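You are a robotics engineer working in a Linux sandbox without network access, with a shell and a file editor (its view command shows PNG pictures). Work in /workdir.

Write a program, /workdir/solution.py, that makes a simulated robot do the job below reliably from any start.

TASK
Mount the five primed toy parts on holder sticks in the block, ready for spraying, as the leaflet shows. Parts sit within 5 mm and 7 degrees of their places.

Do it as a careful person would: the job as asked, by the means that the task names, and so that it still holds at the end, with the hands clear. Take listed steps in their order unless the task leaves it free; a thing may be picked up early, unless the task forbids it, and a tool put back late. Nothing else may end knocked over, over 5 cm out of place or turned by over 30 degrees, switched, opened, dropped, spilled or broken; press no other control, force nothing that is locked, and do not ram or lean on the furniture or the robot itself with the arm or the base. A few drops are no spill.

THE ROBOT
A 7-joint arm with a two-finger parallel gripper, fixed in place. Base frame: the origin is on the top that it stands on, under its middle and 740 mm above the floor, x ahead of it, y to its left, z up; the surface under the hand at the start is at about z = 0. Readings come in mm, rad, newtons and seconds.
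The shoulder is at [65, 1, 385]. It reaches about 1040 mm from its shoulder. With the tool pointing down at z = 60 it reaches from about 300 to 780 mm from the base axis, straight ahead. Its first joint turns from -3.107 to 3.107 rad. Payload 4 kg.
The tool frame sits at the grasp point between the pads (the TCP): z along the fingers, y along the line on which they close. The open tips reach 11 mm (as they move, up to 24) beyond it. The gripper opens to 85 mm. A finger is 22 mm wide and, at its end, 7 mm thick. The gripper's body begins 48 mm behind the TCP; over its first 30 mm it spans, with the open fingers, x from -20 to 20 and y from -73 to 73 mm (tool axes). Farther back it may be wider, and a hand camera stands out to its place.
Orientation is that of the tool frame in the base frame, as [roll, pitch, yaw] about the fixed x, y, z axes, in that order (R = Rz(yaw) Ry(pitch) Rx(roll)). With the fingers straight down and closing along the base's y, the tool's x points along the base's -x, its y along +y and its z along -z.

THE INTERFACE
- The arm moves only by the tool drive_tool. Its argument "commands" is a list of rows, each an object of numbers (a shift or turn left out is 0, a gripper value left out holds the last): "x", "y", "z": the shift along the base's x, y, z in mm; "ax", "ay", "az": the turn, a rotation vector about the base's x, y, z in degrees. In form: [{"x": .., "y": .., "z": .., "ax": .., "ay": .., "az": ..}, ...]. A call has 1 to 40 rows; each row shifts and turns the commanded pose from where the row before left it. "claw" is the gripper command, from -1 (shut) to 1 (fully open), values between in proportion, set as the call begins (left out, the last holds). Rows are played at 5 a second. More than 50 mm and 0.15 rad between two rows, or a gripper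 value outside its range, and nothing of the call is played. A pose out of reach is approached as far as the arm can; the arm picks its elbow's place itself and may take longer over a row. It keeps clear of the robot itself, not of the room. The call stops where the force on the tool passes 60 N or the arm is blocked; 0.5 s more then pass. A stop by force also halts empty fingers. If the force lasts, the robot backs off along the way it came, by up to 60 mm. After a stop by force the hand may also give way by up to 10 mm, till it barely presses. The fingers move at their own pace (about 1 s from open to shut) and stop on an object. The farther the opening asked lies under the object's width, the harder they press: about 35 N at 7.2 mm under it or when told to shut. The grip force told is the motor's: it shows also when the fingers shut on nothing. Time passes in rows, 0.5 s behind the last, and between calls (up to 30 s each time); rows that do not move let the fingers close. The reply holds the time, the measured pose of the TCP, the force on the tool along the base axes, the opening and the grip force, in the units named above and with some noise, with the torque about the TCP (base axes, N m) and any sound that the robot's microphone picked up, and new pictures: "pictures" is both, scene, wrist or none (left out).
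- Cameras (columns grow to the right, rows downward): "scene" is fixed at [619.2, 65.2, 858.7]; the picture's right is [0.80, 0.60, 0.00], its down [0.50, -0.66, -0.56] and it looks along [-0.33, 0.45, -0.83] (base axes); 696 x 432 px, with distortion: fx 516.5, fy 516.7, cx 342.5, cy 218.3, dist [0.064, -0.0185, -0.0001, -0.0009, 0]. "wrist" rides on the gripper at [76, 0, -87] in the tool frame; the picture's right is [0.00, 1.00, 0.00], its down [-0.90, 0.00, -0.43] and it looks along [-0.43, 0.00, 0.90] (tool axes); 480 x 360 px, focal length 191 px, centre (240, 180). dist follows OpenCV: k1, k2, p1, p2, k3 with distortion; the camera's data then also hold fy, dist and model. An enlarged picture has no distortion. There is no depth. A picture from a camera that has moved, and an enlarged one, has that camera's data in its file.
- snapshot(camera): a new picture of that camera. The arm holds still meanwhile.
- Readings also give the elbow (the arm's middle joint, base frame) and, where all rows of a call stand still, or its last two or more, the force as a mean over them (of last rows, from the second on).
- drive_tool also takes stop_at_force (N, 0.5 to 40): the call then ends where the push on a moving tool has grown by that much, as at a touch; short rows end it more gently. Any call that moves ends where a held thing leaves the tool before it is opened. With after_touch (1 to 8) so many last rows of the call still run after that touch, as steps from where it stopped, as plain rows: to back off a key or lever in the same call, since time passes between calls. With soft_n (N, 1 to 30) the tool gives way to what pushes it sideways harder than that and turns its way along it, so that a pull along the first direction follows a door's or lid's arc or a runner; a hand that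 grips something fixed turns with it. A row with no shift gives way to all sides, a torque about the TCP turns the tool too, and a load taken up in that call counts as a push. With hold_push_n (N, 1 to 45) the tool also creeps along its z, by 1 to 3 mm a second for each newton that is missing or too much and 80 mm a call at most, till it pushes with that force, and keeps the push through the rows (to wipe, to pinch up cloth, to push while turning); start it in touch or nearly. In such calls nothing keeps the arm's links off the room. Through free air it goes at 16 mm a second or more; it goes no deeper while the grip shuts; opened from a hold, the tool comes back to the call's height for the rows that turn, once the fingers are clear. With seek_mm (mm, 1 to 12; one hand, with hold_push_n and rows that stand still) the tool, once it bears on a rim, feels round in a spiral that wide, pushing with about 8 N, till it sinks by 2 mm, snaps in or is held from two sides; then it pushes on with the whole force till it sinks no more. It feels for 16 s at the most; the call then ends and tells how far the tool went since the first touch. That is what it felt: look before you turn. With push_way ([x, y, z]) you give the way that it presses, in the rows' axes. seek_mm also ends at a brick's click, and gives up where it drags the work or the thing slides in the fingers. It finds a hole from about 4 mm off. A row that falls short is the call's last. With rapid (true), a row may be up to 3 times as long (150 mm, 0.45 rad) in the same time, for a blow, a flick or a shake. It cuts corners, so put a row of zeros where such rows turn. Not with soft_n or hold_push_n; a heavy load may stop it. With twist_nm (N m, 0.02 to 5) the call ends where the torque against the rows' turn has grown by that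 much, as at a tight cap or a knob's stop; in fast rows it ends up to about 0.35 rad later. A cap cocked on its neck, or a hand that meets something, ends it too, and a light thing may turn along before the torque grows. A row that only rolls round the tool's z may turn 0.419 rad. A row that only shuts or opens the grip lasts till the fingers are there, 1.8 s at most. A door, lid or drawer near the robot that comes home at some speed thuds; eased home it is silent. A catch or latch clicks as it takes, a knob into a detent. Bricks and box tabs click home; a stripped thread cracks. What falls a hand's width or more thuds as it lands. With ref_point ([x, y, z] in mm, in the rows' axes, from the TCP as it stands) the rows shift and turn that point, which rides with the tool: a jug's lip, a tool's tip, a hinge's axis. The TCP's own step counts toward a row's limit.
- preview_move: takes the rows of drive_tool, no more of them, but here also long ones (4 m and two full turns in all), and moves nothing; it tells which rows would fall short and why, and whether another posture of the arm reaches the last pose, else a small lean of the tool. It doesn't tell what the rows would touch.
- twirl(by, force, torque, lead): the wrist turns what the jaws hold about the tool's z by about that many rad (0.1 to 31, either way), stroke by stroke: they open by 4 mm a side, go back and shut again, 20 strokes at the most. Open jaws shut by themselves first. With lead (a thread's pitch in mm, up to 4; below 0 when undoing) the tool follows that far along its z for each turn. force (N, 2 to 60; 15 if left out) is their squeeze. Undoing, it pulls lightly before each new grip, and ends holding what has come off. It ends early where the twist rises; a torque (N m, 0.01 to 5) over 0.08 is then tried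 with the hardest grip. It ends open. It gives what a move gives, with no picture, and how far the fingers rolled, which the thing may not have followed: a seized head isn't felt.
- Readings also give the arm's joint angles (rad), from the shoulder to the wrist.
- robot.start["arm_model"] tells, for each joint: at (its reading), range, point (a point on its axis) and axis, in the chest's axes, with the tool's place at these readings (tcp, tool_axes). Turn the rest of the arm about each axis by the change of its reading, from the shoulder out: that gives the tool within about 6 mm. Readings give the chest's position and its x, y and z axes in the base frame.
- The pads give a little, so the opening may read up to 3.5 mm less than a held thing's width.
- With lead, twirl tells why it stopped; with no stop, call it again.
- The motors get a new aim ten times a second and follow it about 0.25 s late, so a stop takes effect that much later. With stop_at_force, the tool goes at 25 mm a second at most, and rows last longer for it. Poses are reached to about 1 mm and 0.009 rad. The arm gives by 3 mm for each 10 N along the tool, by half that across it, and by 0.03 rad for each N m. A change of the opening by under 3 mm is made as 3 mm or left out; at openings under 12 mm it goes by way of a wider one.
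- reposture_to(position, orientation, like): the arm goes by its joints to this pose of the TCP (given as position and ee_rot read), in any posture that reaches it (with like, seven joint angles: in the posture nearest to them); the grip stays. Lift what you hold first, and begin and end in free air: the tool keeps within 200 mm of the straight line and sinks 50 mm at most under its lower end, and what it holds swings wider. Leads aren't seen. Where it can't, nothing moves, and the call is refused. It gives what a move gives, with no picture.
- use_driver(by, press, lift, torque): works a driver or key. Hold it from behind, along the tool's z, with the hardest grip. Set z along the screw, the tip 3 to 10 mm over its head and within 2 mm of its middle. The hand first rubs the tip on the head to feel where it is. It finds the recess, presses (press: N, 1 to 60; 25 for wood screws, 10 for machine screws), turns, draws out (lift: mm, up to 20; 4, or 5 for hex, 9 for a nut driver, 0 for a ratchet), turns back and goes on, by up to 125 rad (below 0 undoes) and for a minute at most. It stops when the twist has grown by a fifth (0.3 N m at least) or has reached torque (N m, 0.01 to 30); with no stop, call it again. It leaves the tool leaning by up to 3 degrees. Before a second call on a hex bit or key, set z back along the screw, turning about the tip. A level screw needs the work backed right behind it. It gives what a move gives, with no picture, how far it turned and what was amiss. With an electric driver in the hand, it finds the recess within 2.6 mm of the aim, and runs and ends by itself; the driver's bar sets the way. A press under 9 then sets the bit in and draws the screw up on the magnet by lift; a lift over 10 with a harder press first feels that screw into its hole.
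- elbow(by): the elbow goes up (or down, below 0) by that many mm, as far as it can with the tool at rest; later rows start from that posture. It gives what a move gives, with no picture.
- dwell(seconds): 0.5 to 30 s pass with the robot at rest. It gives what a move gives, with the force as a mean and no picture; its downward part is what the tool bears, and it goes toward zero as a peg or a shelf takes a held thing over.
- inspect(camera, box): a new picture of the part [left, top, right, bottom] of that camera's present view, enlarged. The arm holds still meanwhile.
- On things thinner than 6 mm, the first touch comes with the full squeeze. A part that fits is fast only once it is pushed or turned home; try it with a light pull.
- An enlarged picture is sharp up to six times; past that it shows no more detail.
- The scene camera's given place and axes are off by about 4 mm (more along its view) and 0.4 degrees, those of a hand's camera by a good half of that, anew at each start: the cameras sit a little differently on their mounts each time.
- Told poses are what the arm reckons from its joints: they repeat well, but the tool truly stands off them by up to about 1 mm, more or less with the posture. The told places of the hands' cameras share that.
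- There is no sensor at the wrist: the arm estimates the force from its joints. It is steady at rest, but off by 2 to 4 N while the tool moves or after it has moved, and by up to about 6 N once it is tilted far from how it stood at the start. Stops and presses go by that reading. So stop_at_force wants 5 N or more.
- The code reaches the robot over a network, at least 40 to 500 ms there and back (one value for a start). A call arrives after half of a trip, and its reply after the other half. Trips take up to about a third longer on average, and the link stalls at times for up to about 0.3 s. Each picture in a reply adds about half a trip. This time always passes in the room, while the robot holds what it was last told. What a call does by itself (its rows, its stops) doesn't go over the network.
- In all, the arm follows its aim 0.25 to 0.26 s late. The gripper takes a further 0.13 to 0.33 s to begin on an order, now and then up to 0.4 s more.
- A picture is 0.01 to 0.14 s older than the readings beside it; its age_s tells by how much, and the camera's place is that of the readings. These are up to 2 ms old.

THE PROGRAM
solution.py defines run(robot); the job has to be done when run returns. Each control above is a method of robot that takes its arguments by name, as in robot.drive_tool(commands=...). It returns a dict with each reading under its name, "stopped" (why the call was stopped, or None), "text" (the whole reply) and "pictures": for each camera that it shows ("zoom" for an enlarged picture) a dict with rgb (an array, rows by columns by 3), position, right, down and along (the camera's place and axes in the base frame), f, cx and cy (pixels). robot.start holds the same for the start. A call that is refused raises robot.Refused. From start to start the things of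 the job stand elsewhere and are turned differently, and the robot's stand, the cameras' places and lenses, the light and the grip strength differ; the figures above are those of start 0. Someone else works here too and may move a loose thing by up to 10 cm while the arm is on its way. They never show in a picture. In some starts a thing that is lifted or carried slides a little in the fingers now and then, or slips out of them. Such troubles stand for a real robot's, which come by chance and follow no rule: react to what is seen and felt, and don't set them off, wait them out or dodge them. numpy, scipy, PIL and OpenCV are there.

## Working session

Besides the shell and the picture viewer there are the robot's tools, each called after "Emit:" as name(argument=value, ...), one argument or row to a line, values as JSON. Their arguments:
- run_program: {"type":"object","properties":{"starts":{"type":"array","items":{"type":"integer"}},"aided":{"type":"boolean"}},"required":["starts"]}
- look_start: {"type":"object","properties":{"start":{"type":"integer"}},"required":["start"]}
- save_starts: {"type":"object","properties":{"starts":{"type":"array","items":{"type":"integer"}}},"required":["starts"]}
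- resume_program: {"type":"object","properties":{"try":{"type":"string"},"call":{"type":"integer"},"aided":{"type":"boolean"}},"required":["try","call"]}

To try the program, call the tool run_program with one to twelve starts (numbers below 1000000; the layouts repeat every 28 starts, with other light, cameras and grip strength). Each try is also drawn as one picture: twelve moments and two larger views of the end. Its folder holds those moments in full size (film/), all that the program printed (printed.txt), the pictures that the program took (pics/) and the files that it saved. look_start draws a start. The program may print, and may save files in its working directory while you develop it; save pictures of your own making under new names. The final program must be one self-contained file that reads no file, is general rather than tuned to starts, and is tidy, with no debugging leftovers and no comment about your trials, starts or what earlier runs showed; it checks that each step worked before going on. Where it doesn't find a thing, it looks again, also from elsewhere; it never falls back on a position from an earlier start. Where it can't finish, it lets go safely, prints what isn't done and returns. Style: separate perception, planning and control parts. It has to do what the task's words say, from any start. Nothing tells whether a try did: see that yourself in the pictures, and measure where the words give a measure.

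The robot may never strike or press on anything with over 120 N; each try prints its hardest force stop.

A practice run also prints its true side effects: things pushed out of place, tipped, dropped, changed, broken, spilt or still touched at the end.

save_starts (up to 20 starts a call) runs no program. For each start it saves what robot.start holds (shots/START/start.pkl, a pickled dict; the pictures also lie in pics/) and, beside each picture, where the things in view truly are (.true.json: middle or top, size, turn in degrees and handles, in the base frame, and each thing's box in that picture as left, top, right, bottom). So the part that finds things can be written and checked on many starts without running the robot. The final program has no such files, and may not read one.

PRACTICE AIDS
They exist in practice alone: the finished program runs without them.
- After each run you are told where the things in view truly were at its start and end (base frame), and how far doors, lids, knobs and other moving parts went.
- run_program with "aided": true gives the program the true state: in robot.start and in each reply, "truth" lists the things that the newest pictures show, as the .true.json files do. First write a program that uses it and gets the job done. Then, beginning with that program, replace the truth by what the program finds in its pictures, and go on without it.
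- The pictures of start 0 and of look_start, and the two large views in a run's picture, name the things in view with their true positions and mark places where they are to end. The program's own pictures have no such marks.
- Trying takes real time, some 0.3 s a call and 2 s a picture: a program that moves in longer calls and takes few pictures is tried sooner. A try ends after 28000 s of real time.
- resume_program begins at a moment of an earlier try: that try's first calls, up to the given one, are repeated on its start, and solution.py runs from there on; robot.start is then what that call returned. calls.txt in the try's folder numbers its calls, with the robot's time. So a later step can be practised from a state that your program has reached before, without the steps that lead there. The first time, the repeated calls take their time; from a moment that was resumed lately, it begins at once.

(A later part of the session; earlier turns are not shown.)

```bash
cd /workdir && sed -n 1,400p src/3_planning.py
```

```text
# ======================================================================================================================
# Planning
# ======================================================================================================================

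class Kinematics:
    """The arm's joints: exact from angles to poses, and close to exact from poses to angles."""
    UPPER_ARM, FOREARM, HAND = 420.8, 314.3, 309.5
    SWIVELS = np.radians([0, -20, 20, -40, 40, -60, 60])

    def __init__(self, start):
        model, chest = start["arm_model"], np.array(start["chest position"])
        self.at, self.axes = np.array(model["at"]), unit(np.array(model["axis"]))
        self.points = np.array(model["point"]) + chest
        self.tool = pose_of(np.array(model["tcp"]) + chest, np.array(model["tool_axes"]).T)
        self.low, self.high = np.array(model["range"]).T
        self.shoulder = np.append(self.points[0, :2], self.points[1, 2])

    def forward(self, angles):
        """The tool's pose, and a point and the axis of each joint."""
        so_far, points, axes = np.eye(4), [], []
        for i, (point, axis) in enumerate(zip(self.points, self.axes)):
            rotation = turn(np.multiply.outer(angles[..., i] - self.at[i], axis))
            so_far = so_far @ pose_of(point - rotation @ point, rotation)
            points.append(carried(so_far, [point])[..., 0, :])
            axes.append(so_far[..., :3, :3] @ axis)
        return so_far @ self.tool, np.stack(points, -2), np.stack(axes, -2)

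    def links(self, angles):
        """The tool's pose, the elbow and the wrist."""
        tool, points, _ = self.forward(angles)
        return tool, points[..., 3, :], place_of(tool) - self.HAND * axis_of(tool)

    def leeway(self, angles):
        return np.minimum(angles - self.low, self.high - angles)

    def postures(self, poses):
        """For each pose, the angles (n, k, 7) of k postures, what each costs, their elbows and the wrist."""
        wrist = place_of(poses) - self.HAND * axis_of(poses)
        way = unit(wrist - self.shoulder)[:, None]
        span = np.linalg.norm(wrist - self.shoulder, axis=-1)[:, None]
        a, b = self.UPPER_ARM, self.FOREARM
        bend = np.arccos(np.clip((span ** 2 - a * a - b * b) / (2 * a * b), -1, 1))
        lean = np.arccos(np.clip((span ** 2 + a * a - b * b) / (2 * a * span), -1, 1))[..., None]
        above = unit(UP - way * way[..., 2:])
        out = above * np.cos(self.SWIVELS)[:, None] + np.cross(way, above) * np.sin(self.SWIVELS)[:, None]
        upper = way * np.cos(lean) + out * np.sin(lean)
        elbow = self.shoulder + a * upper
        side = np.where(dot(upper[..., :2], way[..., :2]) < 0, -1, 1)
        q1, q2 = np.arctan2(side * upper[..., 1], side * upper[..., 0]), side * np.arccos(upper[..., 2])
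        frame = yawed(q1) @ pitched(q2)
        fore = np.einsum("nkji,nkj->nki", frame, wrist[:, None] - elbow)
        q3, q4 = -np.arctan2(fore[..., 1], fore[..., 0]), bend + 0 * q1
        rest = np.swapaxes(frame @ yawed(-q3) @ pitched(q4), -1, -2) @ poses[:, None, :3, :3] @ yawed(np.pi)
        angles = np.concatenate([np.stack([
            q1, q2, q3, q4, -np.arctan2(s * rest[..., 1, 2], s * rest[..., 0, 2]),
            s * np.arccos(np.clip(rest[..., 2, 2], -1, 1)), -np.arctan2(s * rest[..., 2, 1], -s * rest[..., 2, 0]),
        ], -1) for s in (1, -1)], 1)
        room = self.leeway(angles) * [1, 1, 1, 2, 1, 1, 1]
        room[..., 3] = np.minimum(room[..., 3], (angles[..., 3] - 0.2) * 0.7)
        cost = (np.tile(self.SWIVELS, 2) ** 2 + 8 * (np.maximum(0.45 - room, 0) ** 2).sum(-1)
                + 6 * np.maximum(0.3 - abs(angles[..., 5]), 0) ** 2)
        return angles, np.where(room.min(-1) > 0.08, cost, np.inf), np.tile(elbow, (1, 2, 1)), wrist

    def solve(self, angles, target, whole_pose=True):
        """Angles near the given ones that bring the tool to the target, or only its TCP there, by the big joints."""
        angles = angles.copy()
        rows, joints = (6, list(range(7))) if whole_pose else (3, [0, 1, 2, 3])
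        for _ in range(8):
            tool, points, axes = self.forward(angles)
            shift, rotation = pose_error(tool, target)
            jacobian = np.vstack([np.cross(axes, place_of(tool) - points).T / 300, axes.T])[:rows, joints]
            damping = (1e-3 if whole_pose else 3e-2) * np.eye(rows)
            step = jacobian.T @ np.linalg.solve(jacobian @ jacobian.T + damping, np.r_[shift / 300, rotation][:rows])
            angles[joints] += step / max(1, abs(step).max() / 0.3)
            angles = np.clip(angles, self.low + 0.03, self.high - 0.03)
        return angles


@lru_cache(maxsize=None)
def hand_model(opening, closing_to):
    """The hand's boxes with a margin on all but the fingers, and points on the fingers and on the rest."""
    fingers, rest = hand_boxes(opening, closing_to)
    rest = [b.grown(3) for b in rest + [HAND_CAMERA_BOX]]
    return (fingers + rest, np.vstack([b.rim_points(12) for b in fingers]), np.vstack([b.rim_points(30) for b in rest]))


def nearest(boxes, points):
    return np.min([b.distance(points) for b in boxes], 0)


class Space:
    """The things in the arm's way, and how far a pose keeps from them."""

    def __init__(self, world, without=(), ground=TABLE):
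        self.floors = [ground, world.board.solid] + ([world.block.solid] if world.block else [])
        self.tall = STAND + [world.leaflet.solid.grown(4) if world.leaflet else UNDER_LEAFLET_HEIGHT]
        self.mid_board = MID_BOARD.moved(world.board.pose)
        self.balls = balls_of(thing for thing in world.things if thing not in without)
        if world.rack is not None:
            rack = world.board.pose @ world.rack
            saddles = carried(rack, SADDLES)
            self.balls = np.vstack([self.balls, np.c_[saddles, np.full(len(saddles), SADDLE_RADIUS)]])
            self.tall.append(WALL.moved(rack))

    def hand_room(self, poses, opening, closing_to=None):
        """The room under the finger tips, and the least room anywhere else round the hand."""
        boxes, finger_points, other_points = hand_model(round(opening), closing_to and round(closing_to))
        fingers, others = carried(poses, finger_points), carried(poses, other_points)
        room = np.minimum(nearest(self.tall + [ARM_BASE], fingers).min(-1),
                          nearest(self.floors + self.tall + [ARM_BASE], others).min(-1))
        if len(self.balls):
            centres = carried(inverse(poses), self.balls[:, :3])
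            room = np.minimum(room, (nearest(boxes, centres) - self.balls[:, 3]).min(-1))
        return nearest(self.floors, fingers).min(-1), room

    def arm_room(self, shoulder, elbow, wrist):
        along = np.linspace(0, 1, 8)[:, None]
        elbow, wrist = elbow[..., None, :], wrist[..., None, :]
        points = np.concatenate([shoulder + (elbow - shoulder) * along[2:], elbow + (wrist - elbow) * along], -2)
        return nearest(self.floors + self.tall, points).min(-1) - 62

    def ball_room(self, points):
        """How far points are from the turned things and the saddles."""
        distances = np.linalg.norm(points[..., None, :] - self.balls[:, :3], axis=-1)
        return (distances - self.balls[:, 3]).min(-1, initial=1e3)

    def thing_room(self, kind, poses):
        """The room round a thing of that kind: from the floors, and from all else."""
        centres, radii = carried(poses, np.outer(kind.balls[:, 0], UP)), kind.balls[:, 1]
        room = np.minimum(nearest(self.tall + [ARM_BASE], centres), self.ball_room(centres))
        return (nearest(self.floors, centres) - radii).min(-1), (room - radii).min(-1)


@dataclass
class Stance:
    """A tool pose, with the pose from which it is approached and the arm's angles there."""
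    cost: float
    pose: np.ndarray
    hover: np.ndarray
    angles: np.ndarray


@dataclass
class Grasp:
    stance: Stance
    thing: Thing
    opening: float

    @property
    def held(self):
        """The thing in the tool's frame."""
        return Thing(self.thing.kind, inverse(self.stance.pose) @ self.thing.pose)


@dataclass
class Push:
    stance: Stance
    shift: np.ndarray


def open_width(kind, tight=False):
    """The opening with which a thing is approached and left."""
    return kind.width + (7 if tight else 18 if kind in STICKS else 13)


class Planner:
    HOVER = 55.0
    SPINS = all_round(10)

    def __init__(self, kinematics, scene_lens):
        self.kinematics, self.scene_lens = kinematics, scene_lens
        self.shunned = []  # tool poses that led to trouble
        self.pushed = []  # places from which pushes have begun

    def stances(self, space, poses, hovers, opening, near, extra=0.0, closing_to=None, keep=1, in_view=0.0):
        """The best few of the tool poses that the arm can take up, coming from their hovers. It costs `in_view` if
        the forearm hides the fingers from the scene camera."""
        _, cost, elbow, wrist = self.kinematics.postures(poses)
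        angles, hover_cost, hover_elbow, hover_wrist = self.kinematics.postures(hovers)
        cost = cost + hover_cost + 0.12 * abs(angles - near).sum(-1) + np.reshape(extra, (-1, 1))
        if in_view:
            forearm = elbow[..., None, :] + (wrist[:, None] - elbow)[..., None, :] * np.linspace(0, 1, 6)[:, None]
            sight = unit(self.scene_lens.eye - place_of(poses))[:, None, None]
            aside = np.linalg.norm(np.cross(forearm - place_of(poses)[:, None, None], sight), axis=-1).min(-1)
            cost += in_view * (aside < 75)
        for pose in self.shunned:
            cost += 2 * np.exp(-(((poses - pose)[:, :3] / [0.4, 0.4, 0.4, 40]) ** 2).sum((1, 2)))[:, None]
        order = np.argsort(cost.min(1))[:np.isfinite(cost.min(1)).sum()]
        found = []
        for batch in np.split(order, range(48, len(order), 48)):
            if not len(batch) or (len(found) >= keep and found[keep - 1].cost <= cost[batch[0]].min()):
                break
            tips, room = space.hand_room(poses[batch], opening, closing_to)
            arm = np.minimum(space.arm_room(self.kinematics.shoulder, elbow[batch], wrist[batch, None]),
                             space.arm_room(self.kinematics.shoulder, hover_elbow[batch], hover_wrist[batch, None]))
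            total = cost[batch] + np.where(arm > 5, np.maximum(1 - arm / 40, 0), np.inf)
            total += np.where((tips > 1) & (room > 1), 3 * np.maximum(1 - room / 12, 0) ** 2, np.inf)[:, None]
            for i, options in zip(batch, total):
                if (np.isfinite(options.min()) and min(space.hand_room(hovers[i], opening)) > 6
                        and (not closing_to or space.hand_room(poses[i], closing_to)[1] > -1)):
                    found.append(Stance(options.min(), poses[i], hovers[i], angles[i, options.argmin()]))
            found.sort(key=lambda s: s.cost)
        return found[:keep]

    def viewpoint(self, space, target, distance, headings, slant, near):
        """A stance from which the hand camera looks down at a target, about as far off, turned and slanted as asked."""
        heading, off, slants, reach = np.array(list(product(
            headings, np.radians([0, -15, 15, -35, 35, -70, 70]), range(-45, 46, 15), distance * np.array([1, 1.3])))).T
        rotation = yawed(heading + off) @ turn(np.outer(np.pi + np.radians(slants), [1, 0, 0]))
        poses = pose_of(target - reach[:, None] * rotation[..., 2], rotation) @ inverse(SIGHT_PAST_FINGERS)
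        extra = abs(abs(slants) - slant) / 30 + 2 * abs(off) + 2 * (reach / distance - 1)
        return first(self.stances(space, poses, poses, 85, near, extra))

    def showing(self, world, held, near):
        """A stance over the board that shows the scene camera a held part's socket, or a held stick from its side."""
        spots = carried(world.board.pose, grid((240, 100), 50, (200, 280)))
        spots = spots[self.scene_lens.frames(self.scene_lens.project(spots), margin=70)]
        spots = spots[np.argsort(abs(np.linalg.norm(spots[:, :2], axis=1) - 550))[:12], None]
        rotations = all_round(30)[:, None, None] @ pitched(np.radians([180, 150, 120, 95, 70]))[:, None] @ all_round(45)
        rotations = rotations.reshape(-1, 3, 3)
        sight = unit(self.scene_lens.eye - spots)
        side_on, foot_on = abs(dot(sight, rotations[:, :, 1])), -dot(sight, rotations @ axis_of(held.pose))
        facing = side_on if held.kind in STICKS else foot_on
        poses = pose_of(spots, rotations).reshape(-1, 4, 4)
        return first(self.stances(Space(world), poses, poses, held.kind.width, near, 12 * (1 - facing), in_view=6))

    def grasps(self, world, thing, near, tight):
        """Ways to take hold of a thing where it is, best first. Tight ones open less, and grip a rod anywhere."""
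        kind, axis = thing.kind, axis_of(thing.pose)
        is_stick, opening = kind in STICKS, open_width(kind, tight)
        square = np.arctan2(axis[1], axis[0]) + np.pi / 2
        heading, slope, tilt = np.array(list(product(
            square + np.radians(np.arange(0, 360, 15)), np.radians([0, -8, 8, -16, 16, -24, 24] if is_stick else [0]),
            np.radians(np.arange(-70, 71, 5 if is_stick else 10))))).T
        closing = np.c_[np.cos(heading) * np.cos(slope), np.sin(heading) * np.cos(slope), np.sin(slope)]
        skew = abs(90 - degrees_between(closing, axis))
        if is_stick:
            closing = unit(closing - np.outer(closing @ axis, axis))
        down = unit(closing * closing[:, 2:] - UP)
        z = down * np.cos(tilt)[:, None] + np.cross(closing, down) * np.sin(tilt)[:, None]
        rotation = np.stack([np.cross(closing, z), closing, z], -1)
        tip_unseen = rotation[..., 0] @ axis > 0
        extra = 3 * abs(slope) + (1.0 * tip_unseen if is_stick else skew / 15 + 0.5 * tilt ** 2)
        extra += is_stick * np.maximum(degrees_between(z, -axis) - 75, 0) / 10
        usable = skew < (7.6 if is_stick else 62)
        rotation, extra = rotation[usable], extra[usable]
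        poses, costs = [], []
        for height in self.grip_heights(kind, tight):
            at = pose_of(place_of(thing.pose) + axis * height, rotation)
            depth = self.grip_depth(world, kind, at, opening)
            poses.append(shifted(at, -axis_of(at) * depth[:, None]))
            costs.append(extra + self.shallow_cost(kind, depth, rotation, axis) + abs(height - kind.waist) / 60)
        poses, costs = np.concatenate(poses), np.concatenate(costs)
        if is_stick:
            room = cork_room(kind, inverse(poses) @ thing.pose)
            costs += np.where(room > 1, np.maximum(4 - room, 0) / 3, np.inf)
        poses, costs = poses[np.isfinite(costs)], costs[np.isfinite(costs)]
        hovers = np.concatenate([shifted(poses, UP * self.HOVER), shifted(poses, -axis_of(poses) * self.HOVER)])
        found = self.stances(Space(world, [thing]), np.concatenate([poses, poses]), hovers, opening, near,
                             np.r_[costs, costs + 1], kind.width, keep=150)
        return [Grasp(stance, thing, opening) for stance in found]

    @staticmethod
    def adjusted(world, grasp, thing):
        """A grasp's tool pose for its thing found a little off, with the finger tips still clear of the floor."""
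        planned = grasp.thing
        change = pose_of(thing.middle, aligning(axis_of(planned.pose), axis_of(thing.pose))) @ pose_of(-planned.middle)
        pose = change @ grasp.stance.pose
        return shifted(pose, UP * max(1 - Space(world).hand_room(pose, grasp.opening, thing.kind.width)[0], 0))

    @staticmethod
    def grip_heights(kind, tight):
        if kind in PARTS:
            return [kind.waist]
        return np.arange(3, kind.length - 28, 5) if tight else kind.waist + np.array([-24, -12, -6, -3, 0, 3, 7])

    @staticmethod
    def grip_depth(world, kind, at, opening):
        """How far beyond the TCP the gripped spot lies when the fingers reach as deep as the floor lets them."""
        fingers, _ = hand_boxes(opening, kind.width)
        corners = carried(at, np.vstack([b.rim_points(100) for b in fingers]))
        too_low = world.floor_at(corners) + (2.0 if kind in STICKS else 3.5) - corners[..., 2]
        return np.maximum(too_low.max(-1) / -axis_of(at)[:, 2], 8.0)

    @staticmethod
    def shallow_cost(kind, depth, rotation, axis):
        """The cost of holding a thing near the rim of the pads."""
        inside = finger_reach(kind.width) - depth
        if kind in PARTS:
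            return np.where(inside > 3, np.maximum(10 - inside, 0) / 5, np.inf)
        across = abs(rotation[..., 2] @ axis)
        corner = inside * np.sqrt(1 - across ** 2) + 11 * across
        return np.where(corner > 4.5, np.maximum(11 - corner, 0) / 2.5, np.inf)

    def push_lines(self, space, thing):
        """Ways to push a lying thing: cost, start and shift. The cost is low if that would give it room all round."""
        kind, axis, balls = thing.kind, axis_of(thing.pose), thing.balls()
        middle, along = kind.length / 2, unit(axis * [1, 1, 0])
        lines = [(kind.waist + 1, way, 0.0, 42) for way in circle(1, 0, 12)[0]]  # height, way, swing and run-up
        if kind in STICKS:
            lines = [(0, along, 0.0, 20), (kind.length, -along, 0.0, 20)]
            for height, side in product(np.linspace(8, kind.length - 8, 5), (-1, 1)):
                swing = 12 * (height - middle) / kind.length ** 2
                lines.append((height, side * np.cross(UP, along), swing, 21 + kind.radius_at(height)))
        for (height, way, swing, lead), length in product(lines, (12, 25, 40)):
            shares = (1 + swing * (kind.balls[:, 0] - middle)) / (1 + swing * (height - middle))
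            path = balls[:, :3] + np.linspace(0.25, 1, 4)[:, None, None] * np.outer(shares, way * length)
            rooms = np.minimum(space.ball_room(path), space.floors[2].distance(path)) - balls[:, 3]
            astray = np.maximum(space.mid_board.distance(path[-1]) - 65, 0).max()
            start = on_axis(thing, [height])[0] - way * lead
            tried = sum(np.linalg.norm(start - place) < 10 for place in self.pushed)
            cost = (20 - np.minimum(rooms[-1], 20).mean()) / 2 + max(-rooms.min(), 0) / 2 + astray / 4 + 4 * tried
            yield cost, start, way * (length + 6)

    def choose_push(self, world, thing, near):
        """A push with the shut fingers that frees a thing which can't be gripped where it lies."""
        space, tilts = Space(world, [thing]), np.radians(grid(50, 25))
        starts, poses, shifts, costs = [], [], [], []
        for cost, start, shift in self.push_lines(space, thing):
            square = yawed(np.arctan2(shift[1], shift[0])) @ all_round(90) @ pitched(np.pi)
            at = pose_of(start, (turn(tilts)[:, None] @ square).reshape(-1, 3, 3))
            pose = shifted(at, -axis_of(at) * self.grip_depth(world, thing.kind, at, 0)[:, None])
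            rooms = [space.hand_room(shifted(pose, shift * share), 0) for share in (0.5, 1)]
            tips = carried(pose, [UP * finger_reach(0)])[:, 0]
            usable = (np.min(rooms, (0, 1)) > 1) & (tips[:, 2] < start[2] + 6)
            poses += list(pose[usable])
            costs += list(cost + 3 * np.repeat(dot(tilts, tilts), 4)[usable])
            starts, shifts = starts + [start] * usable.sum(), shifts + [shift] * usable.sum()
        if poses:
            poses = np.array(poses)
            for stance in self.stances(Space(world), poses, shifted(poses, UP * self.HOVER), 0, near, costs):
                chosen = np.where((poses == stance.pose).all((1, 2)), costs, np.inf).argmin()
                self.pushed.append(starts[chosen])
                return Push(stance, shifts[chosen])

    def placing(self, space, held, poses, near, extra):
        """The best stance that puts the held thing in one of the poses, in the scene camera's sight if it can."""
        tools = poses @ inverse(held.pose)
        eyes = carried(inverse(tools), [self.scene_lens.eye])[:, 0]
        hidden = np.min([b.entry(eyes, unit(place_of(held.pose) - eyes)) for b in hand_model(40, None)[0]], 0) < np.inf
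        in_view = 1.5 if held.kind in STICKS else 0.6
        extra = extra + in_view * hidden + 0.35 * np.radians(degrees_between(axis_of(tools), -UP)) ** 4
        return first(self.stances(space, tools, shifted(tools, UP * self.HOVER), open_width(held.kind), near, extra,
                                  held.kind.width, in_view=in_view))

    def mounting(self, space, world, held, hole, near):
        """The best stance that mounts the held thing; a stick may be let go a little above the hole's bottom."""
        gaps = np.array([0, 3, 6, 9] if held.kind in STICKS else [0])
        poses = pose_of(world.seat(held.kind, hole) + np.outer(gaps, UP)[:, None], self.SPINS).reshape(-1, 4, 4)
        return self.placing(space, held, poses, near, np.repeat(gaps, len(self.SPINS)) / 8)

    def free_spots(self, space, world):
        """A few places on the board, and their costs, that have room round them and are easy to reach."""
        spots = carried(world.board.pose, grid((290, 100), 20)) + UP * 20
        room = np.minimum(nearest(space.floors[2:] + space.tall + [ARM_BASE], spots), space.ball_room(spots))
        costs = (np.maximum(90 - room, 0) / 25) ** 2 + ((np.linalg.norm(spots[:, :2], axis=1) - 540) / 150) ** 2
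        chosen = []
        for i in np.argsort(costs):
            if len(chosen) < 4 and room[i] > 35 and all(np.linalg.norm(spots[i] - spots[j]) > 70 for j in chosen):
                chosen.append(i)
        return zip(spots[chosen], costs[chosen])

    def setting_down(self, space, world, held, rotations, near, gaps=(0.5, 3.5, 6.5)):
        """The best stance that puts the held thing on the board in one of the rotations, its top towards the robot."""
        kind, axes, poses, costs = held.kind, rotations[:, :, 2], [], []
        for spot, cost in self.free_spots(space, world):
            feet = (spot - axes * kind.length / 2) * [1, 1, 0] + np.outer(BOARD_TOP + kind.depth_under(axes), UP)
            poses += [pose_of(feet + UP * gap, rotations) for gap in gaps]
            blocked = np.where(space.thing_room(kind, pose_of(feet + UP * 6, rotations))[1] > 8, 0, np.inf)
            blocked[world.block.solid.distance(feet) < 15] = np.inf
            costs += [cost + blocked + gap ** 2 / 14 + 1.5 * (1 + axes[:, :2] @ unit(spot[:2])) for gap in gaps]
        return self.placing(space, held, np.concatenate(poses), near, np.concatenate(costs)) if poses else None

    def standing(self, _):
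        return self.SPINS

    @staticmethod
    def lying(held):
        """Rotations in which a held thing lies, with the fingers about level on both sides of it."""
        rolls = np.radians([0, -25, 25, 180, 155, 205]) - np.arctan2(held.pose[1, 0], held.pose[1, 1])
        return (all_round(20)[:, None] @ pitched(held.kind.lying_tilt) @ yawed(rolls)).reshape(-1, 3, 3)

    def hanging(self, held):
        """Rotations that a held thing has with the fingers pointing down."""
        return self.SPINS @ pitched(np.pi) @ held.pose[:3, :3]

    def destinations(self, world, kind, without=(), may_mount=True):
        """Where a held thing may go, each with its extra cost and the planning of a stance for it."""
        space = Space(world, without)
        for rank, hole in enumerate(world.free_holes(kind) if may_mount else []):
            yield 3.0 * rank, hole, lambda held, near, hole=hole: self.mounting(space, world, held, hole, near)
        for extra, way in [(4.5, self.standing)] * (kind in PARTS) + [(12.0, self.lying), (24.0, self.hanging)]:
            yield extra, None, lambda held, near, way=way: self.setting_down(space, world, held, way(held), near)

    def delivery(self, world, held, near, may_mount):
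        """The hole (None for the board) and the stance that a held thing is best brought to. Where the fingers keep it
        from reaching the board, it is let go as low as they allow."""
        best = (np.inf, None, None)
        for extra, hole, plan in self.destinations(world, held.kind, may_mount=may_mount):
            stance = plan(held, near) if extra < best[0] else None
```

```bash
cd /workdir && sed -n 401,530p src/3_planning.py; cat src/4_control.py; grep -nE "PRINT|NUDGE|set_down|push False|stopped|blocked|DOUBT|UNSET|gone\? True" runs/038_start139/log.txt runs/038_start143/log.txt runs/038_start166/log.txt runs/038_start171/log.txt | cut -c1-220
```

```text
            if stance and extra + stance.cost < best[0]:
                best = (extra + stance.cost, hole, stance)
        rotations = np.concatenate([self.lying(held), self.hanging(held)])
        return best[1], best[2] or self.setting_down(Space(world), world, held, rotations, near, (10, 15, 25, 40))

    def choose_grasp(self, world, things, near, may_mount=True, tight=False):
        """The grasp on any of the things that costs least together with what follows it."""
        choices = [(thing, self.grasps(world, thing, near, tight)) for thing in things]
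        trials = [(extra + grasps[0].stance.cost, extra, plan, grasps) for thing, grasps in choices if grasps
                  for extra, _, plan in self.destinations(world, thing.kind, [thing], may_mount)]
        best = (np.inf, None)
        for _, extra, plan, grasps in sorted(trials, key=lambda trial: trial[0]):
            known = {}
            for grasp in grasps:
                if extra + grasp.stance.cost + 1 >= best[0]:
                    break
                key = tuple(np.round(np.r_[axis_of(grasp.held.pose) * 30, place_of(grasp.held.pose) / 2]))
                if key not in known:
                    known[key] = plan(grasp.held, grasp.stance.angles)
                if known[key]:
                    best = min(best, (extra + grasp.stance.cost + known[key].cost, grasp), key=lambda b: b[0])
        return best[1] if best[1] or tight else self.choose_grasp(world, things, near, may_mount, tight=True)

    def room_along(self, space, angles, opening, held):
        """The tool's places at a series of joint angles, and the least room round arm, hand and held thing there."""
        tools, elbows, wrists = self.kinematics.links(angles)
        rooms = [*space.hand_room(tools, opening), space.arm_room(self.kinematics.shoulder, elbows, wrists)]
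        if held:
            rooms += space.thing_room(held.kind, tools @ held.pose)
        return place_of(tools), np.min(rooms, 0)

    def raised(self, angles, height):
        """Angles near the given ones that keep the whole hand above a height."""
        for _ in range(2):
            tool, _, wrist = self.kinematics.links(angles)
            lowest = min(tool[2, 3], wrist[2] - 40, (tool @ HAND_CAMERA)[2, 3] - 10)
            if lowest < height - 5:
                angles = self.kinematics.solve(angles, shifted(tool, UP * (height - lowest)), whole_pose=False)
        return angles

    def waypoints(self, space, start, goal, loaded):
        """The two ends of a way, and angles that it may lead through: over the ends, and at heights between them."""
        stops, forward = [start, goal], self.kinematics.forward
        for angles, rise in product((start, goal), (35, 90, 180)):
            stops.append(self.kinematics.solve(angles, shifted(forward(angles)[0], UP * rise)))
        between = list(np.linspace(start, goal, int(abs(goal - start).max() / 0.6) + 3))
        if loaded:
            drawn_in = [pose_of(space.mid_board.nearest_point(place_of(forward(angles)[0]))) for angles in between]
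            between += [self.kinematics.solve(*pair, whole_pose=False) for pair in zip(between, drawn_in)]
        for angles in between:
            for height in (0, 140, 190, 240, 300, 360, 430, 520):
                angles = self.raised(angles, height)
                if abs(np.array(stops) - angles).max(1).min() > 0.04:
                    stops.append(angles)
        return np.array(stops)

    def route(self, space, start, goal, opening, held=None):
        """A free way from one set of joint angles to another, as the stops between straight joint moves."""
        stops = self.waypoints(space, start, goal, bool(held))
        routes = (self.shortest_route(space, stops, opening, held, margin) for margin in (22, 12, 5))
        return first(filter(None, routes))

    def shortest_route(self, space, stops, opening, held, margin):
        """Keeps a margin from all things, or less near an end that has less, and a load over the board if it can."""
        places, rooms = self.room_along(space, stops, opening, held)

        def needed_room(at):
            from_ends = np.linalg.norm(at[:, None] - places[:2], axis=-1)
            return np.minimum((rooms[:2] - 1.5 + from_ends * margin / 180).min(1), margin)

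        @lru_cache(maxsize=None)
        def is_clear(i, j):
            steps = np.linspace(stops[i], stops[j], int(turns[i, j] / 0.025) + 3)
            at, room = self.room_along(space, steps, opening, held)
            chord = at[-1] - at[0]
            along = np.clip((at - at[0]) @ chord / (chord @ chord + 1e-6), 0, 1)
            return ((room > needed_room(at)).all() and at[:, 2].min() > at[[0, -1], 2].min() - 35
                    and np.linalg.norm(at - at[0] - np.outer(along, chord), axis=1).max() < 150)

        turns, free = abs(stops[:, None] - stops).max(-1), rooms > needed_room(places)
        costs = 0.3 + turns + np.linalg.norm(places[:, None] - places, axis=-1) / 300
        if held:
            halfway = place_of(self.kinematics.forward((stops[:, None] + stops) / 2)[0])
            astray = np.maximum(space.mid_board.distance(halfway), 0)
            costs *= 1 + np.minimum(2 * astray + astray.diagonal() + astray.diagonal()[:, None], 400) / 200
        costs[(turns > 1.6) | ~np.outer(free, free)] = np.inf
        while True:
            distances, towards_goal = dijkstra(costs, indices=1, return_predecessors=True)
            if np.isinf(distances[0]):
                return None
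            path = [0]
            while path[-1] != 1:
                path.append(towards_goal[path[-1]])
            blocked = next((leg for leg in zip(path, path[1:]) if not is_clear(*sorted(leg))), None)
            if not blocked:
                return list(stops[path[1:]])
            costs[blocked] = costs[blocked[::-1]] = np.inf

    def lift_off(self, world, held, angles, lift):
        """The shift that lifts a load and, given room, takes it in from the edges, though not over the block."""
        space, tool = Space(world), self.kinematics.forward(angles)[0]
        middle = carried(tool, [held.middle])[0]
        shifts = lift + grid(120, 20) @ world.board.pose[:3, :3].T
        costs = np.maximum(space.mid_board.distance(middle + shifts), 0) + 0.3 * np.linalg.norm(shifts - lift, axis=1)
        to_beat = costs[len(costs) // 2]
        costs[world.block.solid.distance((middle + shifts) * [1, 1, 0] + UP * BLOCK_TOP) < 25] = np.inf
        for i in np.argsort(costs)[:min((costs < to_beat).sum(), 20)]:
            goals = shifted(tool, np.outer(np.linspace(0, 1, 16), shifts[i]))
            path = np.array(list(accumulate(goals[1:], self.kinematics.solve, initial=angles)))
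            places, rooms = self.room_along(space, path, held.kind.width, held)
            if (abs(places - place_of(goals)).max() < 1 and self.kinematics.leeway(path[-1]).min() > 0.15
                    and rooms.min() > min(rooms[0] - 1, 6) and rooms[-1] > 10):
                return shifts[i]
        return lift

    def way_out(self, space, pose, angles, kind):
        """How far to open the hand round a thing, and where to draw it straight back to."""
        back, options = -axis_of(pose), []
        for wider, way, length in product((0, 10), (UP, unit(UP + back), back, unit(back * [1, 1, 0])), (30, 60, 90)):
            opening = open_width(kind) + wider
            path = shifted(pose, np.outer(np.linspace(0, length, length // 5 + 1), way))
            reached = self.kinematics.forward(self.kinematics.solve(angles, path[-1]))[0]
            rooms = np.minimum(*space.hand_room(path, opening))
            cost = (np.maximum(7 - rooms, 0) ** 2).sum() / 5 + max(20 - rooms[-1], 0) + length / 30 + wider / 20
            options.append((cost + np.linalg.norm(pose_error(reached, path[-1])[0]), opening, path[-1]))
        return min(options, key=lambda option: option[0])[1:]
# ======================================================================================================================
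# Control
# ======================================================================================================================

class Trouble(Exception):
    """A step didn't work out."""


class Arm:
    """Moves the arm and the fingers, and keeps their latest readings."""

    def __init__(self, robot):
        self.robot = robot
        self.kinematics = Kinematics(robot.start)
        self.read(robot.start)

    def read(self, reply):
        self.pose = pose_of(reply["position"], Rotation.from_euler("xyz", reply["ee_rot"]).as_matrix())
        self.angles = np.array(reply["joint angles"])
        self.opening, self.stopped, self.force = reply["opening"], reply["stopped"], np.linalg.norm(reply["force"])

    def glide(self, target, pace=20.0, **options):
        """Goes straight to a pose nearby, by `pace` mm a row. Returns whether nothing stopped it."""
        shift, rotation = pose_error(self.pose, target)
        count = int(min(max(np.linalg.norm(shift) / pace, np.linalg.norm(rotation) / 0.08) + 1, 38))
        row = dict(zip(("x", "y", "z", "ax", "ay", "az"), map(float, np.r_[shift, np.degrees(rotation)] / count)))
        self.read(self.robot.drive_tool(commands=[row] * count + [{"x": 0.0}], **options))
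        return not self.stopped

    def settle(self, target):
        """Goes to a pose nearby and corrects what is left, but not against a touch. Returns whether it got there."""
        for _ in range(3):
            if self.force > 10 or not self.glide(target):
                return False
            shift, rotation = map(np.linalg.norm, pose_error(self.pose, target))
            if shift < 0.4 and rotation < 0.006:
                break
        return shift < 2.5 and rotation < 0.025

    def swing(self, angles, splits=2):
        """Moves the joints straight to the angles: in halves if that is refused, and by rows where a short piece is.
        Returns whether it got there."""
        pose = self.kinematics.forward(angles)[0]
        try:
            self.read(self.robot.reposture_to(position=place_of(pose).tolist(), like=angles.tolist(),
                                              orientation=Rotation.from_matrix(pose[:3, :3]).as_euler("xyz").tolist()))
        except self.robot.Refused:
            if not splits:
                return self.glide(pose) and abs(self.angles - angles).max() < 0.6
            return self.swing((self.angles + angles) / 2, splits - 1) and self.swing(angles, splits - 1)
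        return not self.stopped

    def open_to(self, width):
        self.read(self.robot.drive_tool(commands=[{"x": 0.0}], claw=float(np.clip(width / 42.5 - 1, -1, 1))))

    def solids(self):
        """The hand and the arm as boxes."""
        fingers, rest = hand_boxes(self.opening)
        boxes = [b.grown(1.5).moved(self.pose) for b in fingers + rest + [HAND_CAMERA_BOX]]
        joints = [self.kinematics.shoulder, *self.kinematics.links(self.angles)[1:]]
        for a, b in zip(joints, joints[1:]):
            frame = pose_of(a, aligning(UP, unit(b - a)))
            boxes.append(box((-55, 55), (-55, 55), (-45, np.linalg.norm(b - a) + 45), frame))
        return boxes + [ARM_BASE]


class Eyes:
    """Takes pictures with the two cameras."""

    def __init__(self, robot, arm):
        self.robot, self.arm = robot, arm
        self.scene, self.wrist = Camera("scene"), Camera("wrist")
        self.wrist_mount = inverse(arm.pose) @ self.lens(self.wrist, as_at_start=True).told

    def lens(self, camera, as_at_start=False):
        lens = Lens(self.robot.start["pictures"][camera.name], camera, self.arm.solids())
        if camera is self.wrist and not as_at_start:
            lens.told = self.arm.pose @ self.wrist_mount
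        return lens

    def look(self, camera, points=None, margin=15.0):
        """A new picture, enlarged to show the points and some mm round them."""
        lens = self.lens(camera)
        if points is not None:
            pixels, rim = lens.project(points), margin / lens.pixel_size(points)[:, None]
            low, high = np.clip([(pixels - rim).min(0), (pixels + rim).max(0)], 0, lens.size)
            size = lens.size * max(((high - low) / lens.size).max(), 1 / 6)
            if size[0] < 0.93 * lens.size[0]:
                corner = np.clip((low + high - size) / 2, 0, lens.size - size)
                window = np.round([*corner, *corner + size]).astype(int).tolist()
                return View(self.robot.inspect(camera=camera.name, box=window)["pictures"]["zoom"], camera, lens.blinds)
        return View(self.robot.snapshot(camera=camera.name)["pictures"][camera.name], camera, lens.blinds)
runs/038_start139/log.txt:86:  292   push False foot-seat [ 1.  -0.1 23. ] F [-0.6, 2.0, 12.7]
runs/038_start139/log.txt:90:  301   push False foot-seat [-0.1  0.8 24.3] F [-0.3, 0.3, 14.6]
runs/038_start139/log.txt:93:  311    #154 drive_tool t256 [515.7, 18.2, 132.1] open 7.6 F [1.0, 1.2, 0.2] stopped in row 7: the force on the tool changed by as much as was aske 
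runs/038_start139/log.txt:94:  311   push False foot-seat [ 2.1 -1.3 24.1] F [1.0, 1.2, 0.2]
runs/038_start139/log.txt:95:  313 PRINT Trouble: the long stick doesn't go onto its seat
runs/038_start139/log.txt:243:  675 set_down 
runs/038_start139/log.txt:299:  779 PRINT All five parts are mounted.
runs/038_start143/log.txt:59:  236     gone? True block@[504.1 -43.2  52.1]t0.0m0.68s1.0 [[0.0, 0.04], [0.05, 0.82]] o026_gone
runs/038_start143/log.txt:60:  236 PRINT Trouble: a block isn't where it was
runs/038_start143/log.txt:127:  464 set_down 
runs/038_start143/log.txt:310:  894 PRINT A head sits askew.
runs/038_start143/log.txt:346:  945 PRINT All five parts are mounted.
runs/038_start166/log.txt:205:  610 set_down 
runs/038_start166/log.txt:260:  700 PRINT All five parts are mounted.
runs/038_start171/log.txt:68:  273    #102 drive_tool t199 [472.9, -33.1, 103.5] open 7.6 F [-2.9, 0.4, 0.3] stopped in row 7: the force on the tool changed by as much as was aske 
runs/038_start171/log.txt:69:  273   push False foot-seat [ 0.  -0.3 23.2] F [-2.9, 0.4, 0.3]
runs/038_start171/log.txt:72:  281    #108 drive_tool t204 [472.9, -34.2, 104.6] open 7.6 F [-2.2, 1.2, 0.2] stopped in row 7: the force on the tool changed by as much as was aske 
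runs/038_start171/log.txt:73:  281   push False foot-seat [ 0.9 -0.9 24.3] F [-2.2, 1.2, 0.2]
runs/038_start171/log.txt:242:  747 PRINT All five parts are mounted.
```

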